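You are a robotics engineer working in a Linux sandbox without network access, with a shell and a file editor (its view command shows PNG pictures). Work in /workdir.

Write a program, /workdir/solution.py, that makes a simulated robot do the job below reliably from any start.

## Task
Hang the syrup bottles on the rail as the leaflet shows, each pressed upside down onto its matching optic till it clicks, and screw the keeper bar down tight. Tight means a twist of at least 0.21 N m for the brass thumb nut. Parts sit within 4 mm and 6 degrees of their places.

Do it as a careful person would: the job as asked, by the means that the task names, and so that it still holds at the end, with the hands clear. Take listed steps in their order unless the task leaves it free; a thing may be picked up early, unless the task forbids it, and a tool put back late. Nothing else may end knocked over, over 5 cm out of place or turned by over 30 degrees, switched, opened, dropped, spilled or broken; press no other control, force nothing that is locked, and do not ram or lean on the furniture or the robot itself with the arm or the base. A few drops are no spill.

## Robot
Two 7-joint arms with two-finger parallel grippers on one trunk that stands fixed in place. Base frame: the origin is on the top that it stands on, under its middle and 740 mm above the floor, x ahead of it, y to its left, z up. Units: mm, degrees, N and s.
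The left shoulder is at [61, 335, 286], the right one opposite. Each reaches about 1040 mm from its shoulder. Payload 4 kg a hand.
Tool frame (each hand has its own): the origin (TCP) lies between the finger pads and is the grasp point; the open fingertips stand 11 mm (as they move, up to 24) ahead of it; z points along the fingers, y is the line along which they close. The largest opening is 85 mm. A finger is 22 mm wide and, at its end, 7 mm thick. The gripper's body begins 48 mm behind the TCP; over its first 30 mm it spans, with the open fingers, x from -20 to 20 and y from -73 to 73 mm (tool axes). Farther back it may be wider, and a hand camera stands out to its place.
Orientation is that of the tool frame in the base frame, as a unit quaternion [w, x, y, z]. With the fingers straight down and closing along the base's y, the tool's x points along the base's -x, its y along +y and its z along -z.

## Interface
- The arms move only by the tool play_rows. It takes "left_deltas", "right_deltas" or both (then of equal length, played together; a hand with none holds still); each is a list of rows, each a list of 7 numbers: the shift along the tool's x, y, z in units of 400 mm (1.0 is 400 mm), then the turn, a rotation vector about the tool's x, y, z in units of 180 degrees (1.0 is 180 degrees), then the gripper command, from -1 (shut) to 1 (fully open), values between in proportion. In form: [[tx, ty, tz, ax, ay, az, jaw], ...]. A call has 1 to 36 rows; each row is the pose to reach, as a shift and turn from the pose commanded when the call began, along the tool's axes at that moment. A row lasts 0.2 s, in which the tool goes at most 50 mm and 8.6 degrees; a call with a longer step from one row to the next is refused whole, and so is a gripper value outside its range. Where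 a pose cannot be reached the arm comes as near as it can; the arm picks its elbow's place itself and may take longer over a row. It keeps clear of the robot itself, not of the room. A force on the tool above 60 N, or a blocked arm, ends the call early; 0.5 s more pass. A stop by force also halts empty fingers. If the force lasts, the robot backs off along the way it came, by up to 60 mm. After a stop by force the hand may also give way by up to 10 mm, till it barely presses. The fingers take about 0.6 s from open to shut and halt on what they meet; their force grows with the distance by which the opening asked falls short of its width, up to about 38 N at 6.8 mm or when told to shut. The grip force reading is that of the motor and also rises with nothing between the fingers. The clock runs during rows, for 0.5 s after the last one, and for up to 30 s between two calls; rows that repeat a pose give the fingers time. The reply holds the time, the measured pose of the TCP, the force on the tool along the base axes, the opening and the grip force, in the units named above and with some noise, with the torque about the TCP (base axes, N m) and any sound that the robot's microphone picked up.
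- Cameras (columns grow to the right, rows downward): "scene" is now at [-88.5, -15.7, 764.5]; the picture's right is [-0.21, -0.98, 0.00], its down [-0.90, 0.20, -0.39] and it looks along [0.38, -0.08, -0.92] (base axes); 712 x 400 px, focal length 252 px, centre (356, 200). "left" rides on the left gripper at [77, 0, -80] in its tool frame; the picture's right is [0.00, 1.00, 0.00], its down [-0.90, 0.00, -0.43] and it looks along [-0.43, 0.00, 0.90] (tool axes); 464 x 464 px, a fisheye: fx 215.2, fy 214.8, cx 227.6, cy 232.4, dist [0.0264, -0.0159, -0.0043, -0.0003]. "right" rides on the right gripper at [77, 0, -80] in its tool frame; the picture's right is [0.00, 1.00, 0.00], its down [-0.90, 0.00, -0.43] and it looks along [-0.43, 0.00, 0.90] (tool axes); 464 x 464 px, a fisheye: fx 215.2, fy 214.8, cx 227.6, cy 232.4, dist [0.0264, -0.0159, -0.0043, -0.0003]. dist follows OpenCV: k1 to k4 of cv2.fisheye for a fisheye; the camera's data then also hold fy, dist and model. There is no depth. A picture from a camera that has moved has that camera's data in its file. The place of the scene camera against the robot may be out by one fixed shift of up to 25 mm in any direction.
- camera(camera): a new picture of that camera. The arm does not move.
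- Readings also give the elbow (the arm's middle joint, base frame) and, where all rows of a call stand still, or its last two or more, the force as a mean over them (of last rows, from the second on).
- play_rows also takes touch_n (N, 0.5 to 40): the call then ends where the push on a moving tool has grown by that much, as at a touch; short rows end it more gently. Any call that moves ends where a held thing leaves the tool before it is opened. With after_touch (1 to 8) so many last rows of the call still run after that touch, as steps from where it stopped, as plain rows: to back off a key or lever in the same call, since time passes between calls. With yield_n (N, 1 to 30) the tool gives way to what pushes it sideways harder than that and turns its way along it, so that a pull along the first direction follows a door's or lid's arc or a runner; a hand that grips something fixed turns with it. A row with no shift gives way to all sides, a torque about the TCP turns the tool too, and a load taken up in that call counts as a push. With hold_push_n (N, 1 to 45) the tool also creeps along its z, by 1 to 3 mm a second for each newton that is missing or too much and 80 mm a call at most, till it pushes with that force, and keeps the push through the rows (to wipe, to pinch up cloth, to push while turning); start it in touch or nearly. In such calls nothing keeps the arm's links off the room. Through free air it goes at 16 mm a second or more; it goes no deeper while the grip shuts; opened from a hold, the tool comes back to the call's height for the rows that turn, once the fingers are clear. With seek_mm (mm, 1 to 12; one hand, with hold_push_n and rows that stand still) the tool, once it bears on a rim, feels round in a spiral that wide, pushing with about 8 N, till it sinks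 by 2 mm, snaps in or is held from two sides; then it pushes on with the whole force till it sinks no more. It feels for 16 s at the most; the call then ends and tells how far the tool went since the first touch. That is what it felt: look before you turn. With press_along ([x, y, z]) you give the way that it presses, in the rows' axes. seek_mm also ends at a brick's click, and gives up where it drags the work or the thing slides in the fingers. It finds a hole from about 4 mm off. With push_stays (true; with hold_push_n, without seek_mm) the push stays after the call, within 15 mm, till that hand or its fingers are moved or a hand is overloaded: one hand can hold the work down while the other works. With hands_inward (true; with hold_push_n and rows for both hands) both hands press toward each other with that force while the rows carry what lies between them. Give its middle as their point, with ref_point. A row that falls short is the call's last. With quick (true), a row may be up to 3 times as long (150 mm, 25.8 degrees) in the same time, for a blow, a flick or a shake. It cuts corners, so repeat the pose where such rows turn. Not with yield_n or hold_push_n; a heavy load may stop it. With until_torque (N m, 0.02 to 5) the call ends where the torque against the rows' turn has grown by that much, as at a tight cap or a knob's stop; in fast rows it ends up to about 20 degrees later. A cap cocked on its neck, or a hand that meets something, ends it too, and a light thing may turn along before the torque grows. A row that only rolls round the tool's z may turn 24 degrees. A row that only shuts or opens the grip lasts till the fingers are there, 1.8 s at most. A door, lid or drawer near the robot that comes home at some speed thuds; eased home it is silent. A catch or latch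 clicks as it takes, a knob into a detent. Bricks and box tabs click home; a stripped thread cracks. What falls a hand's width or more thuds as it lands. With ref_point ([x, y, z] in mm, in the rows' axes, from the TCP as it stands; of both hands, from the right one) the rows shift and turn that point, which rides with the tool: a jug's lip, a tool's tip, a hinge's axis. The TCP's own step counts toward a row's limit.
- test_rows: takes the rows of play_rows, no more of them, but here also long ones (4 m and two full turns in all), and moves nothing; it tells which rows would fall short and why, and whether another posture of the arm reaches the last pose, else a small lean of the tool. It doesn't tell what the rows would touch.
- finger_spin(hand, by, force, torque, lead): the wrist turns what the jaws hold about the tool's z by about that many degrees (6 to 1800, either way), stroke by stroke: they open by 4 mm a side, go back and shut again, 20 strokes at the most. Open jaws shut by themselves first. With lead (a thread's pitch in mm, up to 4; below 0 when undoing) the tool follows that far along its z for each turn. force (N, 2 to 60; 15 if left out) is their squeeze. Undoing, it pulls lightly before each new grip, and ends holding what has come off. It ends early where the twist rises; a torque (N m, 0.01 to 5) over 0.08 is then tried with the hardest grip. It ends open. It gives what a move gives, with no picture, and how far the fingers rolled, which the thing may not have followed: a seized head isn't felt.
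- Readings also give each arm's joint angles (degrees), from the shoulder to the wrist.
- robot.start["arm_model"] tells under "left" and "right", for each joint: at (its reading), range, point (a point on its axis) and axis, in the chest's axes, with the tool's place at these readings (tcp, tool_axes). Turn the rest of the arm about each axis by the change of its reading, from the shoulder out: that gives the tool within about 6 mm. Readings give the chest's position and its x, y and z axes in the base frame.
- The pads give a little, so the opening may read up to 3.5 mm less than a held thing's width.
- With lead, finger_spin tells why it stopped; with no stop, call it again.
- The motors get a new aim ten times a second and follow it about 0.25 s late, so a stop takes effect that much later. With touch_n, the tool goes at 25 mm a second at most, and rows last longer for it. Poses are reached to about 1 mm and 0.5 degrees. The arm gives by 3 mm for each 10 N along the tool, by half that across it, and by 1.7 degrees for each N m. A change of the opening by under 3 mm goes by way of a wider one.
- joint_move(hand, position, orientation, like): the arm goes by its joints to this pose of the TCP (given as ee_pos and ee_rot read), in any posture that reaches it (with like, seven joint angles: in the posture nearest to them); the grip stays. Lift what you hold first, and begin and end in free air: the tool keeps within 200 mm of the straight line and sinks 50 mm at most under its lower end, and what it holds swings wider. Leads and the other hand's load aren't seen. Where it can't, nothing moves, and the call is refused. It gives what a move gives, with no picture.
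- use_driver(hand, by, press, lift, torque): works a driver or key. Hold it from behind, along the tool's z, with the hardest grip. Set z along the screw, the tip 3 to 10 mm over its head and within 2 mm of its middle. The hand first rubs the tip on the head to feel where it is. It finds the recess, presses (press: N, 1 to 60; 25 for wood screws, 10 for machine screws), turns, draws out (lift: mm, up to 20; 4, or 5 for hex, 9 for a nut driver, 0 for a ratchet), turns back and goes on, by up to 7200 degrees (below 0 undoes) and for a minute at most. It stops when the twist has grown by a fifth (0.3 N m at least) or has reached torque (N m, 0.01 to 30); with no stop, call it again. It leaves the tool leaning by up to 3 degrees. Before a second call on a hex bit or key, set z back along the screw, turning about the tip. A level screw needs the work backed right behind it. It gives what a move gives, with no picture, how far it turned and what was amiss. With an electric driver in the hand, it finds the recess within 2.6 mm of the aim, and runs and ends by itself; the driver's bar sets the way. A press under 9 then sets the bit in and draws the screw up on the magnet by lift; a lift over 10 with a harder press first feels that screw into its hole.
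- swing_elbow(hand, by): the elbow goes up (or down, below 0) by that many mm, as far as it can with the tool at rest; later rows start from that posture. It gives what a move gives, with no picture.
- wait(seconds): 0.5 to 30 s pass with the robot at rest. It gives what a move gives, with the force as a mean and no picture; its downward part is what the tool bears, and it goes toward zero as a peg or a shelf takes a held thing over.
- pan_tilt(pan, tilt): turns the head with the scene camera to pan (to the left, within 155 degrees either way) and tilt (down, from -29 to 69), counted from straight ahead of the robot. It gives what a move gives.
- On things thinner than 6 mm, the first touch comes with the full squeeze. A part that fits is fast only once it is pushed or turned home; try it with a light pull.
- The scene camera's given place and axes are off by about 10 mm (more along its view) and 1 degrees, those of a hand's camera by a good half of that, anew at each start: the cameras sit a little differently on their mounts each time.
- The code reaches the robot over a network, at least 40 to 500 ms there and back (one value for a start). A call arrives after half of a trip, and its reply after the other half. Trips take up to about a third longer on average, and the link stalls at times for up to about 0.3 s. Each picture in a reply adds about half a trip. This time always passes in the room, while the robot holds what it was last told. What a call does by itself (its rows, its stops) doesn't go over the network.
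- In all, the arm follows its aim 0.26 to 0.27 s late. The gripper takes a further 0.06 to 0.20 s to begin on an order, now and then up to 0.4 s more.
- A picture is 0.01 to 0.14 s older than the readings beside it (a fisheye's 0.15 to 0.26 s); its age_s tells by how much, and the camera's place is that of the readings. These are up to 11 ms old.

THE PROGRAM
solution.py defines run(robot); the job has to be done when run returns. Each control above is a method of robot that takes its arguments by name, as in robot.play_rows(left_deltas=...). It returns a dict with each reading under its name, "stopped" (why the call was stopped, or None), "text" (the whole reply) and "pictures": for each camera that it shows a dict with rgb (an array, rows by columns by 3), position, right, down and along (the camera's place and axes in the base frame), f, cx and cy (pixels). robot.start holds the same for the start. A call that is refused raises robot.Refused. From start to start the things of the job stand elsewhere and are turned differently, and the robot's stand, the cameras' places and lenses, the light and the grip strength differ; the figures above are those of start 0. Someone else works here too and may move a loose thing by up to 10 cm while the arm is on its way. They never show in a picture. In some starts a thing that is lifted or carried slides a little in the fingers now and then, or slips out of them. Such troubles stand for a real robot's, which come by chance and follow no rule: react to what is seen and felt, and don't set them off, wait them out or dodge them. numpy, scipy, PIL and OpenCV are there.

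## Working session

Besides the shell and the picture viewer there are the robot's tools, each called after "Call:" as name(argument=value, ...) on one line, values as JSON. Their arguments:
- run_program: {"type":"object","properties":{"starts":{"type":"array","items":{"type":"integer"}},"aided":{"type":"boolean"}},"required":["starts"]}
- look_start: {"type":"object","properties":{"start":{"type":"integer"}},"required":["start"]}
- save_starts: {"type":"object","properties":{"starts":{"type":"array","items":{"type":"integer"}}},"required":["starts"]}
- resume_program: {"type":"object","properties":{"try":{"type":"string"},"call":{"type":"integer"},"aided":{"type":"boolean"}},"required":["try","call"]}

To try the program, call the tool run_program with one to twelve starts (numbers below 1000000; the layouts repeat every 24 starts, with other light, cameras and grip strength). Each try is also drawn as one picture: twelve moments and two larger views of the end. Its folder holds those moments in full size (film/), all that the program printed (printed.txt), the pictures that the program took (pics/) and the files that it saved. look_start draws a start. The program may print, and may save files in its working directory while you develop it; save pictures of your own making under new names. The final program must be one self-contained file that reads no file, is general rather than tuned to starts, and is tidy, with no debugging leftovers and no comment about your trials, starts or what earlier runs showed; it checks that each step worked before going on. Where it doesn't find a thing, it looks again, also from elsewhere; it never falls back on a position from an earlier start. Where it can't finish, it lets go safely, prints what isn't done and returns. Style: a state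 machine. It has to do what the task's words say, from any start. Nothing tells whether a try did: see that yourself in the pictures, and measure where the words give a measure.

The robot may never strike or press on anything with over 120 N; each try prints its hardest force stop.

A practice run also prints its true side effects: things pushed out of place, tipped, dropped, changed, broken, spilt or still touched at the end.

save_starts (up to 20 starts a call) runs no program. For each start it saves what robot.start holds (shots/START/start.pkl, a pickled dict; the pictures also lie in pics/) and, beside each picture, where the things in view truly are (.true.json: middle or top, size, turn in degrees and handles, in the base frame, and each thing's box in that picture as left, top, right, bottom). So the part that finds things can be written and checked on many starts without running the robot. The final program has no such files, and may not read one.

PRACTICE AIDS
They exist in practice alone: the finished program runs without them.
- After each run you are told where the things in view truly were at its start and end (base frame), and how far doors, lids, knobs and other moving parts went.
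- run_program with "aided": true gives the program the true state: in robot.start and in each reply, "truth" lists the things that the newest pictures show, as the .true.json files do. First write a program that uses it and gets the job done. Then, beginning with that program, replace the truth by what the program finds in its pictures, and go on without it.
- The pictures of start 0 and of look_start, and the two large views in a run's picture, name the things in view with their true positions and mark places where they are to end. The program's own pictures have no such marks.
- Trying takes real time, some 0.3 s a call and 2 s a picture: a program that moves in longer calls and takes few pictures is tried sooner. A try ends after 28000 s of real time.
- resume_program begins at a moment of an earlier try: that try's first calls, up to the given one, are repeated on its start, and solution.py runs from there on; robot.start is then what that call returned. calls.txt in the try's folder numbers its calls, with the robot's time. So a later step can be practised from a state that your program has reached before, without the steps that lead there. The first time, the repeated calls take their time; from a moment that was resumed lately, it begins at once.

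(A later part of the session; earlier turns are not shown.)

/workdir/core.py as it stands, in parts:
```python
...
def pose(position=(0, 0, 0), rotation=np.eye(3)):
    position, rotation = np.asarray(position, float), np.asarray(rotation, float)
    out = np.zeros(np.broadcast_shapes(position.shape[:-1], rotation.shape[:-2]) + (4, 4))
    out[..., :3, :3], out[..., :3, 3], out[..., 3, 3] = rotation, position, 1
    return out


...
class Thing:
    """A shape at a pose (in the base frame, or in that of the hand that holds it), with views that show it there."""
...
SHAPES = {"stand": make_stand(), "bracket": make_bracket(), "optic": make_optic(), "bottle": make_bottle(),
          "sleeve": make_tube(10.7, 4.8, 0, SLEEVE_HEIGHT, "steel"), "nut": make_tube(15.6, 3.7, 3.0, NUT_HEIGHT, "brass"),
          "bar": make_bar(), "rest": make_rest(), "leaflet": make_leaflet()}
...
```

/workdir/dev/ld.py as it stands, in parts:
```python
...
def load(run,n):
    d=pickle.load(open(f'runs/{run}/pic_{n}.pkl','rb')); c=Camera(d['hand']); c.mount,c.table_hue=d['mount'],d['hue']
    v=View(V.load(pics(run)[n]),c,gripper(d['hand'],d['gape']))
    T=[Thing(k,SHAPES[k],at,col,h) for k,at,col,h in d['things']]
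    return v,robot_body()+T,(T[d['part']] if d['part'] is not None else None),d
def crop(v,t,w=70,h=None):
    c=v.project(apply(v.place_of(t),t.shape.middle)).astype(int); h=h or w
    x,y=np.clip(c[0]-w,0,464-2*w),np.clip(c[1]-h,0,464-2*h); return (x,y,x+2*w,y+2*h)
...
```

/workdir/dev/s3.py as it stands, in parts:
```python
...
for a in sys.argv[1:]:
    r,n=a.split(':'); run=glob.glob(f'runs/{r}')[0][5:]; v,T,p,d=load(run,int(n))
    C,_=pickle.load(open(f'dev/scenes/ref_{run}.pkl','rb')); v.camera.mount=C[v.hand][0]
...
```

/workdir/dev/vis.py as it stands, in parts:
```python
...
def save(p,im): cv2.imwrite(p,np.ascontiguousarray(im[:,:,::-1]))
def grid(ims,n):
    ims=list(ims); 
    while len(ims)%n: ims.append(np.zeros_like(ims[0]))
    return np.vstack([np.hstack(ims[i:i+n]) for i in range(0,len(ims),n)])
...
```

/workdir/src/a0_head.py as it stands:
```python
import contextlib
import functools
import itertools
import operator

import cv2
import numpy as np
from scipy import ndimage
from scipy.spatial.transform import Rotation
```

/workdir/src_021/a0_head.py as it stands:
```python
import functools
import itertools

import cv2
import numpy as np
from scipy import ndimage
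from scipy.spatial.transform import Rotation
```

```bash
cd /workdir; F='grep -v "touch_n: 10}\|sight:\|proud\|seated"'; echo == 16; ./lg 022_start16 30 700 200 | eval $F | grep -B6 -A10 "did not close" | cut -c1-150;  ./lg 022_start16 30 700 200 | eval $F | grep -A26 "TEST DROP" | cut -c1-150; echo == 9;  ./lg 022_start9 30 600 200 | eval $F | grep -A3 "TEST DROP" | cut -c1-150; grep "find sleeve" runs/022_start9/log.txt | awk '{printf "%s ", $3}'
```

```text
== 16
 #36 pic right ([245.0, -696.0, 21.0], 99.0, 0, [0.0, 42.0])
 follow_part bracket 0.74 change [0.1 -0.1 0. 0. -0. 1.2]
 #38 {touch_n: 5} pos [246.3 -696.9 38.2] F [0.2 -0.2 1.5] w 54.2 
PRINT Trouble: the fingers did not close on the bracket.
 #41 {touch_n: 8} pos [246.4 -696.4 98.9] F [0.2 0. 0.4] w 54.7 
approach #41 t=111 bracket right None z [0. 0. -10.]
 #45 pic right ([217.0, -653.0, 21.0], 103.0, 0, [0.0, 42.0])
 follow_part bracket 0.06 change [-5.4 3.1 0. 0. 0. -11.2]
 find bracket 0.78 [216.8 -653.7 21.] z [0. 0. 10.]
PRINT The bracket is not where it was.
 find bracket 0.79 [216.7 -653.5 21.] z [0. 0. 10.]
 #49 pic right ([217.0, -653.0, 21.0], 103.0, 0, [0.0, 42.0])
 find bracket 0.79 [216.8 -653.7 21.] z [0. 0. 10.]
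approach #49 t=139 bracket right None z [0. 0. -10.]
 TEST DROP at [422.1 50. 100.8]
 #353 {} pos [418.2 54.8 107.4] F [0. -0.1 0.4] w 61.7  heard: thud
PRINT Trouble: test drop.
PRINT The red bottle has left the fingers.
 #356 {touch_n: 8} pos [452.9 100.2 124.] F [-0.1 0.7 -0.6] w 72.4 
 #361 pic left ([381.0, 100.0, 25.0], 85.0, 90, [-10.0, 60.0])
 label red bottle 3.4 0.25
 find red bottle 0.64 [381.6 105.6 24.7] z [-10. 0.1 0.3]
 #364 pic left ([381.0, 100.0, 25.0], 85.0, 90, [-10.0, 60.0])
 label red bottle -184.7 0.00
 find red bottle 0.78 [379.5 99.9 25.] z [-10. 0.8 -0.]
approach #364 t=901 red bottle left None z [-0.4 -9.7 -2.4]
 #370 pic left ([381.0, 100.0, 25.0], 85.0, 90, [-10.0, 60.0])
 follow_part red bottle 0.76 change [-0.4 0.2 0.6 -0.2 -0.3 -0.1]
 #372 {touch_n: 5} pos [390. 99.1 29.7] F [0. 0.4 0.2] w 69.3 
carry #374 t=925
 #380 pic left ([380.0, 120.0, 121.0], -142.0, 180, [46.0, 196.0])
 #382 {touch_n: 3} pos [380.5 122.8 66.] F [-0.1 0.1 -0.7] w 49.5 | 11 : TOUCH |
 #386 pic left ([380.0, 118.0, 75.0], -142.0, 180, [0.0, 150.0])
 follow_part red bottle 0.70 change [0.9 0.5 0. 0. 0. 0.]
approach #386 t=949 red bottle left None z [0. 0. -10.]
 #394 pic left ([380.0, 118.0, 75.0], -142.0, 180, [0.0, 150.0])
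 follow_part red bottle 0.63 change [-1. 0.3 0. 0. 0. -0.]
 #396 {touch_n: 5} pos [378.7 118.9 147.3] F [-0.8 0.8 -0.4] w 49.0 
carry #398 t=988
 #402 pic left ([339.0, 121.0, 122.0], 68.0, 180, [46.0, 197.0])
 #404 {touch_n: 3} pos [339.4 118.4 147.7] F [-0.1 -0.5 -3.4] w 27.0 | 11 : TOUCH |
== 9
 TEST DROP at [298.3 90.5 136.5]
 #49 {} pos [300.6 88.5 154.4] F [-0.3 0. -0.2] w 33.3  heard: thud
 #50 {} pos [300.5 88.5 154.3] F [0.8 0.3 0.9] w 0.0  heard: thud, thud
PRINT Trouble: test drop.
0.70 0.76 0.50 0.33 0.30 0.28 0.28 0.32 0.30 0.34 0.50 0.33 0.31 0.31 0.31 0.36 0.34 0.33 0.33 0.33 0.33 
```

```bash
cd /workdir; F='grep -v "touch_n: 10}\|sight:\|proud\|seated"'; ./lg 022_start15 30 700 200 | eval $F | grep -A22 "TEST DROP" | head -26| cut -c1-150; echo ...; ./lg 022_start15 200 700 200 | eval $F | grep -A100 "nut" | cut -c1-130 | grep -v "touch_n\|^carry" | head -120
```

```text
 TEST DROP at [251.9 102.7 150.1]
 #43 {} pos [252.6 101.1 168.7] F [1. 0.4 -0.4] w 33.3  heard: thud
PRINT Trouble: test drop.
PRINT The sleeve has left the fingers.
 #46 {touch_n: 8} pos [261.7 97.9 227.8] F [-0.3 0.2 0.4] w 43.5 
 #50 pic right ([273.0, 162.0, 23.0], 160.0, 0, [0.0, 45.0])
 find sleeve 0.57 [443.5 122.1 10.2] z [-9.9 -0.4 -0.9]
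 #54 pic right ([440.0, 121.0, 10.0], -84.0, 90, [-4.0, 25.0])
 find sleeve 0.45 [442.4 122.9 10.8] z [10. 0.8 0.2]
 #61 pic left ([440.0, 121.0, 10.0], -84.0, 90, [-4.0, 25.0])
 find sleeve 0.45 [444.1 121.8 11.8] z [9.9 1.1 0.1]
 #64 pic left ([440.0, 121.0, 10.0], -84.0, 90, [-4.0, 25.0])
 find sleeve 0.39 [447. 415. 10.3] z [-10. 0.2 -0.1]
 #68 pic left ([440.0, 121.0, 10.0], -84.0, 90, [-4.0, 25.0])
 find sleeve 0.41 [457.4 408.2 9.9] z [0.3 -10. 0.4]
 #71 pic left ([273.0, 162.0, 23.0], 160.0, 0, [0.0, 45.0])
 find sleeve 0.35 [126. 384.6 12.1] z [9.3 -3.6 0.1]
 #77 pic left ([273.0, 162.0, 23.0], 160.0, 0, [0.0, 45.0])
 find sleeve 0.40 [459.4 388.1 10.1] z [2. -9.8 0.1]
 #81 pic left ([440.0, 121.0, 10.0], -84.0, 90, [-4.0, 25.0])
 find sleeve 0.37 [465.2 387.5 10.5] z [4.6 -8.9 -0.]
 #86 pic left ([273.0, 162.0, 23.0], 160.0, 0, [0.0, 45.0])
 find sleeve 0.32 [-22.3 -572.7 22.5] z [0. 0. 10.]
--
 TEST DROP at [370.8 -252.5 112.4]
PRINT Trouble: test drop.
...
approach #267 t=648 nut right right nut z [-0. -0. -10.]
 #273 pic right ([311.0, -146.0, 9.0], 80.0, 0, [0.0, 18.0])
 follow_part nut 0.82 change [0.8 0.2 0. -0. -0. -0.]
 TEST DROP at [370.8 -252.5 112.4]
PRINT Trouble: test drop.
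PRINT The nut has left the fingers.
 #286 pic right ([369.0, -245.0, 15.0], -108.0, 90, [-5.0, 35.0])
 find nut 0.46 [230.3 -219.5 23.8] z [10. -0.4 -0.3]
 #289 pic right ([369.0, -245.0, 15.0], -108.0, 90, [-5.0, 35.0])
 find nut 0.48 [230.2 -226.5 23.8] z [10. -0.8 -0.5]
 #292 pic right ([369.0, -245.0, 15.0], -108.0, 90, [-5.0, 35.0])
 find nut 0.48 [230.2 -225.2 23.9] z [9.9 -1.1 -0.6]
 #295 pic right ([369.0, -245.0, 15.0], -108.0, 90, [-5.0, 35.0])
 find nut 0.49 [232.2 -253.2 24.3] z [10. 0.7 -0.]
 #302 pic right ([62.0, -110.0, 9.0], -157.0, 0, [0.0, 18.0])
 find nut 0.46 [370.2 -243.9 15.5] z [9.6 -2.9 0.]
 #308 pic right ([369.0, -245.0, 15.0], -108.0, 90, [-5.0, 35.0])
 find nut 0.35 [313.8 1.1 15.7] z [4.4 -9. 0.]
 #313 pic right ([369.0, -245.0, 15.0], -108.0, 90, [-5.0, 35.0])
 find nut 0.31 [122.4 -225.6 15.8] z [9.6 2.8 0.3]
 #316 pic right ([62.0, -110.0, 9.0], -157.0, 0, [0.0, 18.0])
 find nut 0.32 [121.7 -223. 15.2] z [9.6 2.8 0.2]
 #322 pic right ([369.0, -245.0, 15.0], -108.0, 90, [-5.0, 35.0])
 find nut 0.32 [340.7 413.2 10.5] z [0. 0. 10.]
 #328 pic right ([62.0, -110.0, 9.0], -157.0, 0, [0.0, 18.0])
 find nut 0.30 [121.1 -221.6 15.4] z [9.6 2.7 0.1]
 #334 pic right ([369.0, -245.0, 15.0], -108.0, 90, [-5.0, 35.0])
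 find nut 0.40 [310.1 -38.4 15.1] z [-9.9 1.4 -0.2]
 #338 pic right ([369.0, -245.0, 15.0], -108.0, 90, [-5.0, 35.0])
 find nut 0.30 [241.6 -595.1 10.5] z [0. 0. 10.]
 #349 pic left ([62.0, -110.0, 9.0], -157.0, 0, [0.0, 18.0])
 find nut 0.30 [241.6 -595.1 10.5] z [0. 0. 10.]
 #355 pic right ([369.0, -245.0, 15.0], -108.0, 90, [-5.0, 35.0])
 find nut 0.32 [102.4 -424.7 10.5] z [0. 0. 10.]
 #363 pic left ([62.0, -110.0, 9.0], -157.0, 0, [0.0, 18.0])
 find nut 0.33 [-174.2 393.3 10.5] z [0. 0. 10.]
 #368 pic left ([62.0, -110.0, 9.0], -157.0, 0, [0.0, 18.0])
 find nut 0.32 [102.4 -424.7 10.5] z [0. 0. 10.]
 #375 pic right ([369.0, -245.0, 15.0], -108.0, 90, [-5.0, 35.0])
 find nut 0.38 [111.1 -225.5 14.8] z [-10. 0.9 -0.2]
 #386 pic left ([62.0, -110.0, 9.0], -157.0, 0, [0.0, 18.0])
 find nut 0.35 [113.3 -231.7 15.8] z [10. 0. -0.1]
 #392 pic left ([62.0, -110.0, 9.0], -157.0, 0, [0.0, 18.0])
 find nut 0.38 [-28.5 -422.4 10.5] z [0. 0. 10.]
 #405 pic right ([62.0, -110.0, 9.0], -157.0, 0, [0.0, 18.0])
approach #405 t=1028 nut right None z [3.2 5.6 -7.6]
 #413 pic right ([369.0, -245.0, 15.0], -108.0, 90, [-5.0, 35.0])
 follow_part nut 0.25 change [5.1 -4.7 0. -0. -0. 1.3]
 find nut 0.42 [258.2 -304.5 10.5] z [0. 0. 10.]
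PRINT The nut is not where it was.
 find nut 0.60 [130.3 -129.6 24.2] z [5.3 -8.5 0.]
 #423 pic left ([62.0, -110.0, 9.0], -157.0, 0, [0.0, 18.0])
 find nut 0.56 [370.6 -244.4 15.8] z [9.6 -2.8 -0.2]
 #428 pic left ([369.0, -245.0, 15.0], -108.0, 90, [-5.0, 35.0])
 find nut 0.55 [370.3 -244.8 15.4] z [-9.5 3.1 0.]
approach #428 t=1084 nut right None z [0. 0. -10.]
 #436 pic right ([369.0, -245.0, 15.0], -108.0, 90, [-5.0, 35.0])
 follow_part nut 0.78 change [-0.1 -0.5 -0. -0. -0.7 0.3]
 #444 pic right ([383.0, -498.0, 61.0], 130.0, 89, [41.0, 82.0])
 #450 pic right ([380.0, -499.0, 15.0], 132.0, 90, [-5.0, 35.0])
 follow_part nut 0.76 change [-0.2 -0.3 -0.1 0.1 0.5 0.5]
approach #450 t=1138 nut right None z [3.2 5.6 -7.6]
 #455 pic right ([380.0, -499.0, 15.0], 132.0, 90, [-5.0, 35.0])
 follow_part nut 0.64 change [0. 0.1 0.1 -0.4 0.4 -0.2]
 #464 pic right ([380.0, -500.0, 56.0], -138.0, 180, [47.0, 65.0])
 #470 pic right
 follow_part nut 0.74 change [-4.2 -0. 0. 0. 0. -0.]
approach #470 t=1172 nut right right nut z [-0. -0. -10.]
 #476 pic right
 follow_part nut 0.79 change [0.7 -0. 0. 0. 0. -0.]
 TEST DROP at [296.2 -381.5 304.]
 #484 {} pos [293.4 -382.5 319.] F [-0.4 0.1 0.8] w 44.3  heard: thud, thud
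PRINT Trouble: test drop.
PRINT The nut has left the fingers.
 #491 pic right ([326.0, -367.0, 14.0], -31.0, 38, [-5.0, 33.0])
 find nut 0.47 [217. -242.1 23.9] z [-10. -0.3 0.]
 #495 pic right ([326.0, -367.0, 14.0], -31.0, 38, [-5.0, 33.0])
 find nut 0.50 [230.2 -250.2 23.3] z [9.8 1.9 0.1]
 #498 pic right ([326.0, -367.0, 14.0], -31.0, 38, [-5.0, 33.0])
 find nut 0.50 [229.7 -250. 23.5] z [9.8 1.8 -0.2]
 #501 pic right ([326.0, -367.0, 14.0], -31.0, 38, [-5.0, 33.0])
 find nut 0.49 [230. -228.6 23.6] z [10. -0.8 -0.3]
 #505 pic right ([326.0, -367.0, 14.0], -31.0, 38, [-5.0, 33.0])
 find nut 0.42 [318.6 -364.3 15.3] z [-9.7 -2.3 -0.1]
 #508 pic right ([326.0, -367.0, 14.0], -31.0, 38, [-5.0, 33.0])
 find nut 0.49 [336.7 -68.2 10.5] z [0. 0. 10.]
 #512 pic right ([62.0, -110.0, 9.0], -157.0, 0, [0.0, 18.0])
 find nut 0.49 [336.7 -68.2 10.5] z [0. 0. 10.]
 #516 pic right ([62.0, -110.0, 9.0], -157.0, 0, [0.0, 18.0])
 find nut 0.45 [326.4 -365.4 10.5] z [0. 0. 10.]
 #521 pic right ([326.0, -367.0, 14.0], -31.0, 38, [-5.0, 33.0])
 find nut 0.44 [326.2 -366. 10.5] z [0. 0. 10.]
 #525 pic right ([326.0, -367.0, 14.0], -31.0, 38, [-5.0, 33.0])
 find nut 0.60 [325.8 -368.1 10.5] z [0. 0. 10.]
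 #528 pic right ([326.0, -367.0, 14.0], -31.0, 38, [-5.0, 33.0])
 find nut 0.60 [325.8 -368.1 10.5] z [0. 0. 10.]
 #532 pic right ([326.0, -367.0, 14.0], -31.0, 38, [-5.0, 33.0])
 find nut 0.60 [325.8 -368.1 10.5] z [0. 0. 10.]
 #536 pic right ([326.0, -367.0, 14.0], -31.0, 38, [-5.0, 33.0])
 find nut 0.60 [325.8 -368.1 10.5] z [0. 0. 10.]
 #539 pic right ([326.0, -367.0, 14.0], -31.0, 38, [-5.0, 33.0])
 find nut 0.60 [325.8 -368.1 10.5] z [0. 0. 10.]
 #542 pic right ([326.0, -367.0, 14.0], -31.0, 38, [-5.0, 33.0])
 find nut 0.60 [325.8 -368.1 10.5] z [0. 0. 10.]
 #545 pic right ([326.0, -367.0, 14.0], -31.0, 38, [-5.0, 33.0])
 find nut 0.60 [325.8 -368.1 10.5] z [0. 0. 10.]
 #549 pic right ([326.0, -367.0, 14.0], -31.0, 38, [-5.0, 33.0])
 find nut 0.60 [325.8 -368.1 10.5] z [0. 0. 10.]
 #553 pic right ([326.0, -367.0, 14.0], -31.0, 38, [-5.0, 33.0])
 find nut 0.47 [325.8 -366.3 10.5] z [0. 0. 10.]
 #556 pic right ([326.0, -367.0, 14.0], -31.0, 38, [-5.0, 33.0])
 find nut 0.31 [325.3 -365.7 10.5] z [0. 0. 10.]
 #561 pic right ([326.0, -367.0, 14.0], -31.0, 38, [-5.0, 33.0])
approach #561 t=1428 nut right None z [3.5 6. -7.2]
 #567 pic right ([326.0, -367.0, 14.0], -31.0, 38, [-5.0, 33.0])
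 follow_part nut 0.47 change [-6.7 -1.4 -0.1 -0. -0.4 -6.1]
 find nut 0.35 [288.3 -261.8 10.5] z [0. 0. 10.]
PRINT Trouble: the fingers did not close on the nut.
approach #572 t=1453 nut right None z [-6.5 -3.8 -6.6]
 #577 pic right ([326.0, -367.0, 14.0], -31.0, 38, [-5.0, 33.0])
```

```bash
cd /workdir; export OMP_NUM_THREADS=1 OPENBLAS_NUM_THREADS=1; cat > dev/r9.py <<'EOF'
# crops round a point: halfwidth run:n:x,y,z ...
from dev.ld import *
import sys
ims=[]; w=int(sys.argv[1])
for a in sys.argv[2:]:
    r,ns,p=a.split(':')
    for n in ns.split(','):
        v,T,_,d=load(glob.glob(f'runs/{r}')[0][5:],int(n))
        t=Thing('p',SHAPES['nut'],pose(np.array(eval(p))-SHAPES['nut'].middle)); x0,y0,x1,y1=crop(v,t,w)
        im=cv2.resize(v.rgb[y0:y1,x0:x1],(300,300),interpolation=cv2.INTER_CUBIC); cv2.putText(im,n,(2,14),0,.5,(255,0,0)); ims.append(im)
while len(ims)%4: ims.append(0*ims[0])
V.save('v/a.png',V.grid(ims,4))
EOF
python -m dev.r9 30 022_start15:286,428,436:369,-245,15 022_start15:455:380,-499,15 022_start15:464:380,-500,56 022_start15:470,476:380,-500,9 022_start15:273:311,-146,9 022_start15:505,525,567:326,-367,14 022_start15:54:440,121,10
```

```text
(no output)
```

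View /workdir/v/a.png

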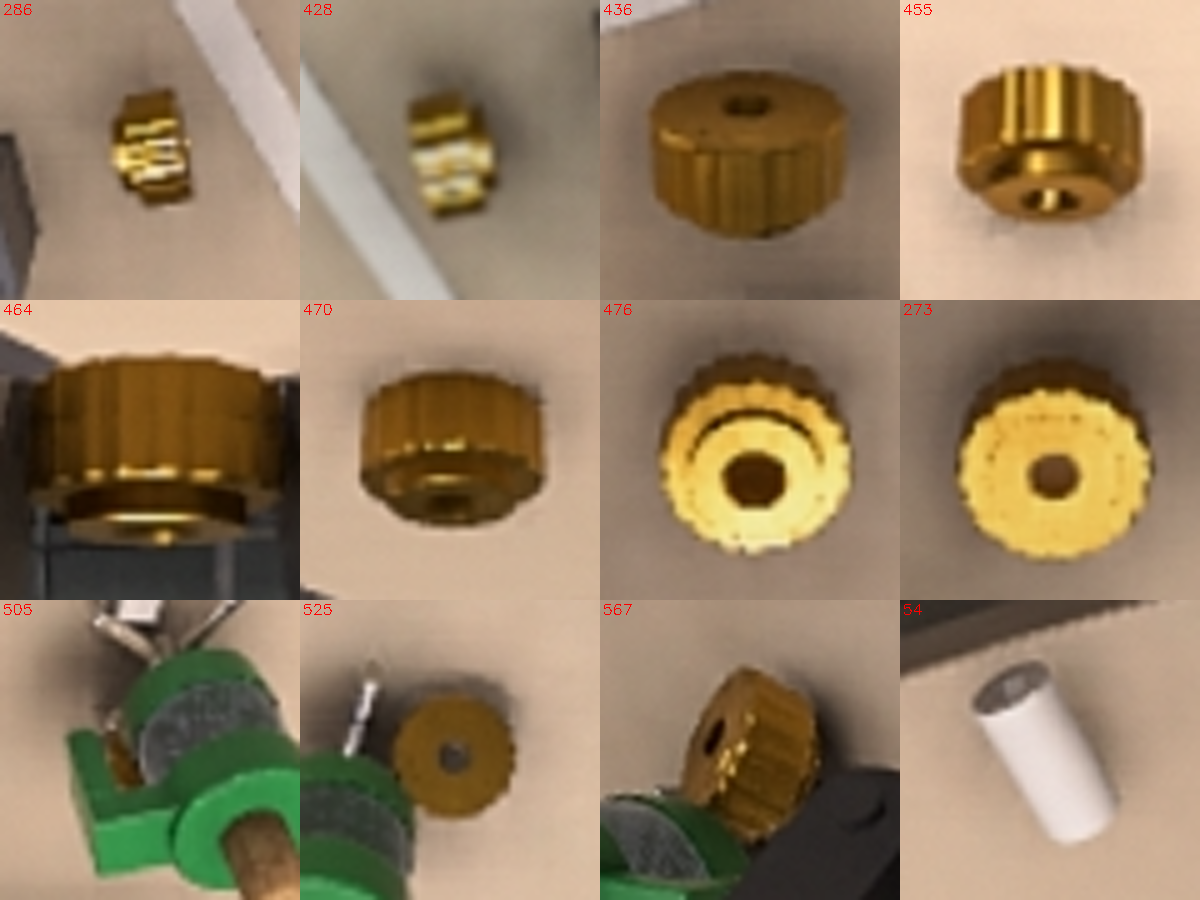

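```bash
cd /workdir; ls; wc -l src/*; ls runs 2>/dev/null | tail -20; cat dev.sh; cat mk.sh; cat lg
```

```text
core.py
dev
dev.sh
lg
lgn
log.txt
mk.sh
pics
res.sh
runs
shots
solution.py
src
src_021
start0
tru.py
v
    10 src/a0_head.py
    70 src/a_math.py
   135 src/b_shape.py
   207 src/c_view.py
   181 src/d_parts.py
   135 src/e_arm.py
   140 src/f_plan.py
   142 src/g_grasp.py
    94 src/h_fit.py
   277 src/i_find.py
    76 src/k_scene.py
   193 src/l_planner.py
   144 src/m_rig.py
    98 src/n_pilot.py
   379 src/p_job.py
     2 src/z_run.py
  2283 total
021_start60
021_start61
021_start62
021_start63
021_start64
021_start65
021_start66
021_start67
021_start68
021_start69
021_start70
021_start71
022_start0
022_start12
022_start13
022_start15
022_start16
022_start22
022_start4
022_start9
# usage: sh dev.sh [extra python line ...]
sh mk.sh > core.py; cat core.py dev/hooks.py > solution.py; for l in "$@"; do echo "$l" >> solution.py; done
cat src/a0_head.py; for f in src/a_*.py src/[b-z]_*.py; do cat $f; echo; echo; done
#!/bin/sh
# lg RUN FROM TO [width] : the log between two call numbers
python3 - "$@" <<'P'
import sys,re,glob
run=glob.glob('runs/'+sys.argv[1])[0]; a,b=int(sys.argv[2]),int(sys.argv[3]); w=int(sys.argv[4]) if len(sys.argv)>4 else 170; n=0; last=None
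for l in open(run+'/log.txt'):
    m=re.search(r'#(\d+)',l); n=int(m[1]) if m else n
    if not a<=n<=b or re.match(r'(release|grasp|inspect|align|insert|reach|settle|choose|set_down|press|recover|search) |   #\d+ play_rows .{1,3}touch_n.: 10.*None |   (follow_held|home_in)',l): continue
    l=re.sub(r' +',' ',l.rstrip()).replace('[ ','[').replace(' ]',']').replace('play_rows ','').replace('| None |','').replace('stopped in row ','').replace('; the commanded pose is now the measured one','').replace('it sank and bears again, or is held from two sides','SANK').replace('hold_push_n','push').replace("'",'')
    l=re.sub(r' cpu=\d+ wall=\S+','',l); l=re.sub(r'the \w+ tool went since the first touch:','went',l); l=re.sub(r'\(\w+ hand\)','',l)
    if l!=last: print(l[:w])
    last=l
P
```

```bash
cd /workdir; cat src/a0_head.py src/a_math.py src/b_shape.py src/c_view.py
```

```text
import contextlib
import functools
import itertools
import operator

import cv2
import numpy as np
from scipy import ndimage
from scipy.spatial.transform import Rotation

EX, EY, EZ = np.eye(3)
HANDS = ("left", "right")


def norm(v):
    return np.sqrt(np.einsum("...i,...i", v, v))


def unit(v):
    v = np.asarray(v, float)
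    return v / (norm(v)[..., None] + 1e-12)


def wrap(angle, period=360.0):
    return (angle + period / 2) % period - period / 2


def turn(axis, degrees):
    """Rotation matrices about one unit axis, for one angle or an array of them."""
    k = np.array([[0, -axis[2], axis[1]], [axis[2], 0, -axis[0]], [-axis[1], axis[0], 0]])
    a = np.radians(np.asarray(degrees, float))[..., None, None]
    return np.eye(3) + np.sin(a) * k + (1 - np.cos(a)) * (k @ k)


def pose(position=(0, 0, 0), rotation=np.eye(3)):
    position, rotation = np.asarray(position, float), np.asarray(rotation, float)
    out = np.zeros(np.broadcast_shapes(position.shape[:-1], rotation.shape[:-2]) + (4, 4))
    out[..., :3, :3], out[..., :3, 3], out[..., 3, 3] = rotation, position, 1
    return out


def upright(x, y, z=0.0, yaw=0.0):
    return pose((x, y, z), turn(EZ, yaw))


def inverse(t):
    return np.linalg.inv(t)


def apply(t, points):
    return np.asarray(points, float) @ np.swapaxes(t[..., :3, :3], -1, -2) + (
        t[..., None, :3, 3] if t.ndim > 2 else t[:3, 3])


def shifted(t, by):
    out = np.array(t)
    out[..., :3, 3] += by
    return out


def twist(v):
    """The pose that shifts by v[:3] (mm) and turns by the rotation vector v[3:] (degrees)."""
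    return pose(v[:3], Rotation.from_rotvec(v[3:], degrees=True).as_matrix())


def untwist(t):
    return np.r_[t[:3, 3], Rotation.from_matrix(t[:3, :3]).as_rotvec(degrees=True)]


def between(a, b, share):
    """The pose that lies this share of the straight way from a to b."""
    return a @ twist(untwist(inverse(a) @ b) * share)


def yaw_of(t):
    return float(np.degrees(np.arctan2(t[1, 0], t[0, 0])))


def angle_between(a, b):
    return np.degrees(np.arccos(np.clip(np.sum(unit(a) * unit(b), axis=-1), -1, 1)))
class Shape:
    """Boxes and turned solids, with the edges and the patches of colour that a camera can see on them."""

    def __init__(self, spacing=2.0):
        self.spacing = spacing
        self.boxes, self.cones, self.outlines = [], [], []
        self.points, self.tangents = np.zeros((0, 3)), np.zeros((0, 3))
        self.patches, self.tones = [], []

    def _count(self, length):
        return max(2, int(length / self.spacing))

    def _add(self, points, tangents):
        self.points = np.vstack([self.points, points])
        self.tangents = np.vstack([self.tangents, np.broadcast_to(tangents, points.shape)])

    def line(self, a, b):
        a, b = np.array(a, float), np.array(b, float)
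        n = self._count(norm(b - a))
        self._add(a + (b - a) * ((np.arange(n) + 1) / (n + 1))[:, None], unit(b - a))

    def loop(self, *corners):
        for a, b in zip(corners, corners[1:] + corners[:1]):
            self.line(a, b)

    def ring(self, radius, z, at=(0, 0), arc=(-180, 180)):
        n = max(8, self._count(radius * np.radians(arc[1] - arc[0])))
        a = np.radians(arc[0] + (arc[1] - arc[0]) * (np.arange(n) + 0.5) / n)
        c, s = np.cos(a), np.sin(a)
        self._add(np.column_stack([at[0] + radius * c, at[1] + radius * s, np.full(n, z)]),
                  np.column_stack([-s, c, 0 * c]))

    def box(self, x, y, z, edges="xyz"):
        lo, hi = np.array([sorted(x), sorted(y), sorted(z)], float).T
        self.boxes.append((lo, hi))
        for axis in ("xyz".index(e) for e in edges):
            for corner in itertools.product(*[(lo[i],) if i == axis else (lo[i], hi[i]) for i in range(3)]):
                self.line(corner, corner + np.eye(3)[axis] * (hi - lo))

    def lathe(self, profile, at=(0, 0), outline=True):
        """A solid turned about an upright axis; profile lists (radius, height) upward."""
        for (r0, z0), (r1, z1) in zip(profile, profile[1:]):
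            self.cones.append((*at, r0, z0, r1, z1))
            if outline:
                n = self._count(np.hypot(r1 - r0, z1 - z0))
                for s in (np.arange(n) + 1) / (n + 1):
                    self.outlines.append((*at, r0 + (r1 - r0) * s, z0 + (z1 - z0) * s, (r1 - r0) / (z1 - z0)))

    def paint(self, tone, xs, ys, zs):
        for point in itertools.product(xs, ys, zs):
            self.patches.append(point)
            self.tones.append(tone)

    def paint_round(self, tone, radius, zs, angles=range(0, 360, 30)):
        for a in np.radians(angles):
            self.paint(tone, [radius * np.cos(a)], [radius * np.sin(a)], zs)

    def edges(self, eye):
        """Edge points and their tangents, with the outlines as seen from eye (own frame)."""
        if not self.outlines:
            return self.points, self.tangents
        x, y, r, z, slope = np.tile(np.array(self.outlines), (2, 1)).T
        cosine = (r + slope * (eye[2] - z)) / (np.hypot(eye[0] - x, eye[1] - y) + 1e-9)
        side = np.repeat([1, -1], len(self.outlines))
        a = np.arctan2(eye[1] - y, eye[0] - x) + side * np.arccos(np.clip(cosine, -1, 1))
        c, s, shown = np.cos(a), np.sin(a), np.abs(cosine) < 0.9
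        return (np.vstack([self.points, np.column_stack([x + r * c, y + r * s, z])[shown]]),
                np.vstack([self.tangents, unit(np.column_stack([slope * c, slope * s, 1 + 0 * c]))[shown]]))

    def hides(self, points, eye, grow=-0.3):
        """Whether the solids, grown by so much, stand between each point and the eye."""
        ray = (eye - points)[:, None]
        ray = np.where(np.abs(ray) < 1e-6, 1e-6, ray)
        start = points[:, None]
        hidden = np.zeros(len(points), bool)
        if self.boxes:
            lo, hi = np.array(self.boxes).transpose(1, 0, 2)
            a, b = (lo - grow - start) / ray, (hi + grow - start) / ray
            hidden |= (np.maximum(np.minimum(a, b).max(2), 0) < np.minimum(np.maximum(a, b).min(2), 1)).any(1)
        if self.cones:
            x, y, r0, z0, r1, z1 = np.array(self.cones).T
            a, b = (z0 - grow - start[..., 2]) / ray[..., 2], (z1 + grow - start[..., 2]) / ray[..., 2]
            near, far = np.maximum(np.minimum(a, b), 0), np.minimum(np.maximum(a, b), 1)
            slope = (r1 - r0) / (z1 - z0)
            px, py, pr = start[..., 0] - x, start[..., 1] - y, r0 + grow + slope * (start[..., 2] - z0)
            dx, dy, dr = ray[..., 0], ray[..., 1], slope * ray[..., 2]
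            qa, qb, qc = dx ** 2 + dy ** 2 - dr ** 2, px * dx + py * dy - pr * dr, px ** 2 + py ** 2 - pr ** 2
            best = np.clip(-qb / np.where(np.abs(qa) < 1e-9, 1e-9, qa), near, far)
            least = np.min([qa * t * t + 2 * qb * t + qc for t in (near, far, best)], axis=0)
            hidden |= ((least < 0) & (near < far)).any(1)
        return hidden

    def distance(self, points):
        """Distance of each point from the solids; below zero inside them."""
        gaps = []
        if self.boxes:
            lo, hi = np.array(self.boxes).transpose(1, 0, 2)
            d = np.maximum(lo - points[:, None], points[:, None] - hi)
            gaps.append(norm(np.maximum(d, 0)) + np.minimum(d.max(2), 0))
        if self.cones:
            x, y, r0, z0, r1, z1 = np.array(self.cones).T
            z = points[:, 2:]
            radius = r0 + (r1 - r0) * np.clip((z - z0) / (z1 - z0), 0, 1)
            out, up = np.hypot(points[:, :1] - x, points[:, 1:2] - y) - radius, np.maximum(z0 - z, z - z1)
            gaps.append(np.hypot(np.maximum(out, 0), np.maximum(up, 0)) + np.minimum(np.maximum(out, up), 0))
        return np.hstack(gaps).min(1)

    def lowest(self, at):
        """The height of the shape's lowest point at this pose."""
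        up, lean = at[2, :3], np.hypot(*at[2, :2])
        heights = [np.minimum(lo * up, hi * up).sum() for lo, hi in self.boxes]
        heights += [up @ (x, y, z) - r * lean for x, y, *ends in self.cones for r, z in (ends[:2], ends[2:])]
        return at[2, 3] + min(heights)

    def resting(self, rotation):
        """The pose in which the shape, turned so, rests on the table with its middle over the origin."""
        at = pose(-rotation @ self.middle, rotation)
        return shifted(at, -self.lowest(at) * EZ)

    def corners(self):
        """Points whose hull holds the shape."""
        out = [c for lo, hi in self.boxes for c in itertools.product(*zip(lo, hi))]
        for x, y, r0, z0, r1, z1 in self.cones:
            out += [(x + r * np.cos(a), y + r * np.sin(a), z) for r, z in ((r0, z0), (r1, z1))
                    for a in np.arange(8) * np.pi / 4]
        return np.array(out)

    def middle(self):
        return (self.corners.min(0) + self.corners.max(0)) / 2

    def radius(self):
        return norm(self.corners - self.middle).max() + 2
MOUNT = pose((77.0, 0.0, -80.0), np.array([[0, -0.9024, -0.4308], [1, 0, 0], [0, -0.4308, 0.9024]]))
COLOURS = ("green", "yellow", "red")


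class Thing:
    """A shape at a pose (in the base frame, or in that of the hand that holds it), with views that show it there."""

    def __init__(self, kind, shape, at, colour=None, hand=None):
        self.kind, self.shape, self.at, self.colour, self.hand = kind, shape, at, colour, hand
        self.views = []

    def __str__(self):
        return f"{self.colour} {self.kind}" if self.colour else self.kind

    def tone(self, name):
        return self.colour if name == "own" else name

    def moved(self, at):
        return Thing(self.kind, self.shape, at, self.colour, self.hand)

    @property
    def middle(self):
        return apply(self.at, self.shape.middle)

    @property
    def pivot(self):
        """The frame in which its pose is corrected."""
        return np.eye(4) if self.hand else upright(*self.middle, yaw_of(self.at))


class Camera:
    """What is learnt of a hand's camera: how it sits off its given place, and the table's hue in it."""

    def __init__(self, hand):
        self.hand, self.mount, self.table_hue = hand, np.eye(4), -0.28


def sample(image, pixels, how=cv2.INTER_LINEAR):
    flat = np.asarray(pixels, np.float32).reshape(-1, 2)
    rows = np.zeros((len(flat) // 1024 + 1, 1024, 2), np.float32)
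    rows.reshape(-1, 2)[:len(flat)] = flat
    out = cv2.remap(image, rows, None, how)
    return out.reshape(-1, *image.shape[2:])[:len(flat)].reshape(*pixels.shape[:-1], *image.shape[2:])


def ramp(value, zero, one):
    return np.clip((value - zero) / (one - zero), 0, 1)


class View:
    """One picture of a hand's camera."""

    def __init__(self, picture, camera, screen):
        self.camera, self.hand, self.screen = camera, camera.hand, screen
        axes = np.column_stack([picture[k] for k in ("right", "down", "along")])
        self.given = pose(picture["position"], Rotation.from_matrix(axes).as_matrix())
        self.tool = self.given @ inverse(MOUNT)
        self.focal = np.array([picture["f"], picture["fy"]], float)
        self.centre = np.array([picture["cx"], picture["cy"]], float)
        self.dist = np.array(picture["dist"], float)
        self.rgb = np.array(picture["rgb"], np.uint8)

    @property
    def eye(self):
        return self.given @ self.camera.mount

    def lens(self, p):
        r = np.hypot(p[..., 0], p[..., 1]) + 1e-9
        t = np.minimum(np.arctan2(r, p[..., 2]), 1.4)
        s, k = t * t, self.dist
        bent = t * (1 + s * (k[0] + s * (k[1] + s * (k[2] + s * k[3]))))
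        return self.centre + self.focal * p[..., :2] * (bent / r)[..., None]

    def project(self, points):
        return self.lens(apply(inverse(self.eye), points))

    def scale(self, point):
        """Pixels to the millimetre at this point."""
        return self.focal[0] / norm(point - self.eye[:3, 3])

    def inside(self, pixels, border=8):
        size = np.array(self.rgb.shape[1::-1])
        return (norm(pixels - self.centre) < 240 - border) & ((pixels > border) & (pixels < size - border)).all(-1)

    def place_of(self, thing):
        return self.tool @ thing.at if thing.hand else thing.at

    def blockers(self, thing, others, slack=5.0):
        """The things that may stand between the camera and this thing, were it to move by slack."""
        if thing.kind == "pads":
            return []
        things = [thing] + [t for t in [*others, self.screen] if t is not thing and t.hand in (None, self.hand)]
        toward = np.array([apply(self.place_of(t), t.shape.middle) for t in things]) - self.eye[:3, 3]
        radii, depth = np.array([t.shape.radius + slack * (t is thing) for t in things]), norm(toward)
        cones = np.where(depth > radii, np.degrees(np.arcsin(np.minimum(radii / depth, 1))), 180)
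        near = (depth - radii < depth[0] + radii[0]) & (angle_between(toward, toward[0]) < cones + cones[0])
        return [t for t, close in zip(things[1:], near[1:]) if close]

    def in_sight(self, points, blockers, own=None):
        """Which of these points (base frame) the picture shows."""
        eye, seen = self.eye[:3, 3], self.inside(self.project(points))
        for thing in [own] * (own is not None) + blockers:
            if seen.any():
                back = inverse(self.place_of(thing))
                seen[seen] = ~thing.shape.hides(apply(back, points[seen]), apply(back, eye), -0.3 if thing is own else 0.8)
        return seen

    def clear(self, things):
        """One at the pixels that show the table, zero at the rim and where the gripper or these things are."""
        size, eye = self.rgb.shape[1::-1], self.eye
        offset = (np.stack(np.meshgrid(*[np.arange(2, n, 4) for n in size]), -1) - self.centre) / self.focal
        rays = np.dstack([unit(offset) * np.sin(norm(offset))[..., None], np.cos(norm(offset))]) @ eye[:3, :3].T
        ground = eye[:3, 3] + rays * eye[2, 3] / np.maximum(-rays[..., 2:], 0.1)
        seen = self.in_sight(ground.reshape(-1, 3), [self.screen, *things]).reshape(rays.shape[:2])
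        return cv2.resize(cv2.erode(np.float32(seen), None), size)

    def edges(self, thing, blockers, most=400):
        """The thing's edge points in sight (base frame), their pixels and the edges' normals there."""
        at = self.place_of(thing)
        points, tangents = thing.shape.edges(apply(inverse(at), self.eye[:3, 3]))
        every = len(points) // (2 * most) + 1
        points, tangents = apply(at, points[::every]), tangents[::every] @ at[:3, :3].T
        pixels = self.project(points)
        step = self.project(points + 0.2 * tangents) - pixels
        seen = self.in_sight(points, blockers, thing) & (norm(step) > 0.05 * self.scale(points))
        return points[seen], pixels[seen], unit(step[seen][:, ::-1] * [1, -1])

    @functools.lru_cache(maxsize=18)
    def gradients(self, blur):
        """The colours' slopes along the picture's columns and rows, in 64ths."""
        rgb = np.float32(self.rgb)
        soft = cv2.GaussianBlur(128 * (rgb / 128) ** 1.5 / 1.5, (0, 0), blur)
        level = (cv2.GaussianBlur(rgb.mean(2), (0, 0), 6)[..., None] + 10) / 128
        return [np.int16(np.clip(2 * cv2.Scharr(soft, -1, *d) / level, -3e4, 3e4)) for d in ((1, 0), (0, 1))]

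    def slopes(self, pixels, normals, blur=0.7):
        """How fast the colour changes across and along edges with these normals at these pixels."""
        gx, gy = (sample(g, pixels, cv2.INTER_CUBIC if blur < 1 else cv2.INTER_LINEAR) for g in self.gradients(blur))
        nx, ny = np.float32(normals[..., :1] / 64), np.float32(normals[..., 1:] / 64)
        return norm(gx * nx + gy * ny), norm(gy * nx - gx * ny)

    def match(self, pixels, normals, reach):
        """For each edge point, the distance along its normal to the picture's edge, and a weight."""
        steps = np.arange(-reach - 1, reach + 1.01, 0.5)
        at = pixels[:, None] + steps[:, None] * normals[:, None]
        along = normals[:, None, ::-1] * [1, -1]
        c = sum(self.slopes(at + s * along, normals[:, None])[0] for s in (-0.8, 0.8)) / 2
        mid = c[:, 1:-1]
        peak = (mid >= c[:, :-2]) & (mid > c[:, 2:])
        merit = peak * mid / (mid + 8) * np.exp(-0.5 * (steps[1:-1] / (0.7 * reach)) ** 2)
        i, k = np.arange(len(c)), merit.argmax(1) + 1
        low, top, high = c[i, k - 1], c[i, k], c[i, k + 1]
        offset = steps[k] + 0.25 * (low - high) / np.minimum(low - 2 * top + high, -1e-6)
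        weight = (merit.max(1) > 0) * np.clip((top - 1.5) / 6, 0, 1)
        return np.where(weight > 0, offset, 0), weight

    @property
    def hues(self):
        """The logarithms of red and of blue over green."""
        red, green, blue = cv2.GaussianBlur(np.float32(self.rgb) + 8, (0, 0), 0.7).transpose(2, 0, 1)
        return np.log(red / green), np.log(blue / green)

    def tones(self):
        """For each named tone, how far each pixel has it, from 0 to 255."""
        (r, b), grey = self.hues, self.rgb.mean(2, dtype=np.float32)
        level = cv2.GaussianBlur(grey + 4, (0, 0), 0.6)
        light = level / (np.float32(cv2.medianBlur(np.uint8(grey), 61)) + 4)
        tones = {"green": ramp(r, -0.06, -0.25) * ramp(b, 0.02, -0.1),
                 "yellow": ramp(b, -0.33, -0.55) * ramp(r, -0.2, -0.05) * ramp(r, 0.6, 0.45),
                 "red": ramp(r, 0.25, 0.45) * ramp(b / np.maximum(r, 0.1), -0.9, -0.5),
                 "blue": ramp(b, 0.08, 0.2) * ramp(r, -0.15, -0.35),
                 "dark": ramp(light, 0.8, 0.55)}
        tones["vivid"] = np.max([tones[colour] for colour in COLOURS], axis=0)
        tones["plain"] = 1 - np.maximum(tones["vivid"], tones["blue"])
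        tones["grey"] = tones["plain"] * ramp(b - r - self.camera.table_hue, 0.05, 0.15)
        tones["white"] = np.maximum(tones["grey"] * ramp(light, 0.9, 1.08), tones["plain"] * ramp(light, 1.02, 1.1))
        tones["dull"] = 1 - tones["white"]
        tones["steel"] = np.maximum(tones["white"], tones["grey"] * ramp(light, 0.6, 0.8))
        tones["brass"] = np.maximum(tones["yellow"], ramp(light, 1.0, 1.08))
        shiny = np.float32(np.maximum(tones["steel"], tones["brass"]))
        rings = [cv2.circle(np.zeros((2 * n + 1,) * 2, np.uint8), (n, n), n, 1) for n in (3, 4, 5, 7, 9, 12, 16)]
        tones["bore"] = np.max([ramp(level / cv2.erode(level, ring), 0.95, 0.8)
                                * ramp(cv2.filter2D(shiny, -1, ring / ring.sum()), 0.2, 0.6) for ring in rings], axis=0)
        return {name: np.uint8(255 * tone) for name, tone in tones.items()}

    def tone(self, name, pixels):
        return sample(self.tones[name], pixels) / 255

    def support(self, thing, blockers, moves, blur):
        """Evidence for the thing after each move: sums and counts, of its edges and of its patches."""
        at = self.place_of(thing)
        moves = (moves @ self.tool[:3, :3].T if thing.hand else moves)[:, None]
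        weight = min(self.scale(apply(at, thing.shape.middle)), 1.0) ** 2
        sums, counts = np.zeros((2, len(moves))), np.zeros((2, 1))
        points, _, normals = self.edges(thing, blockers, most=400 if len(moves) == 1 else 120)
        across, along = self.slopes(self.project(points + moves), normals, blur)
        edge = np.maximum(across - along, 0)
        sums[0], counts[0] = (edge / (edge + 4 / blur)).sum(1), len(points)
        if len(thing.shape.patches):
            points, tones = apply(at, thing.shape.patches), np.array(thing.shape.tones)
            seen = self.in_sight(points, blockers, thing)
            for tone in set(tones[seen]):
                pixels = self.project(points[seen & (tones == tone)] + moves)
                sums[1] += self.tone(thing.tone(tone), pixels).sum(1)
            counts[1] = seen.sum()
        return weight * sums, weight * counts
```

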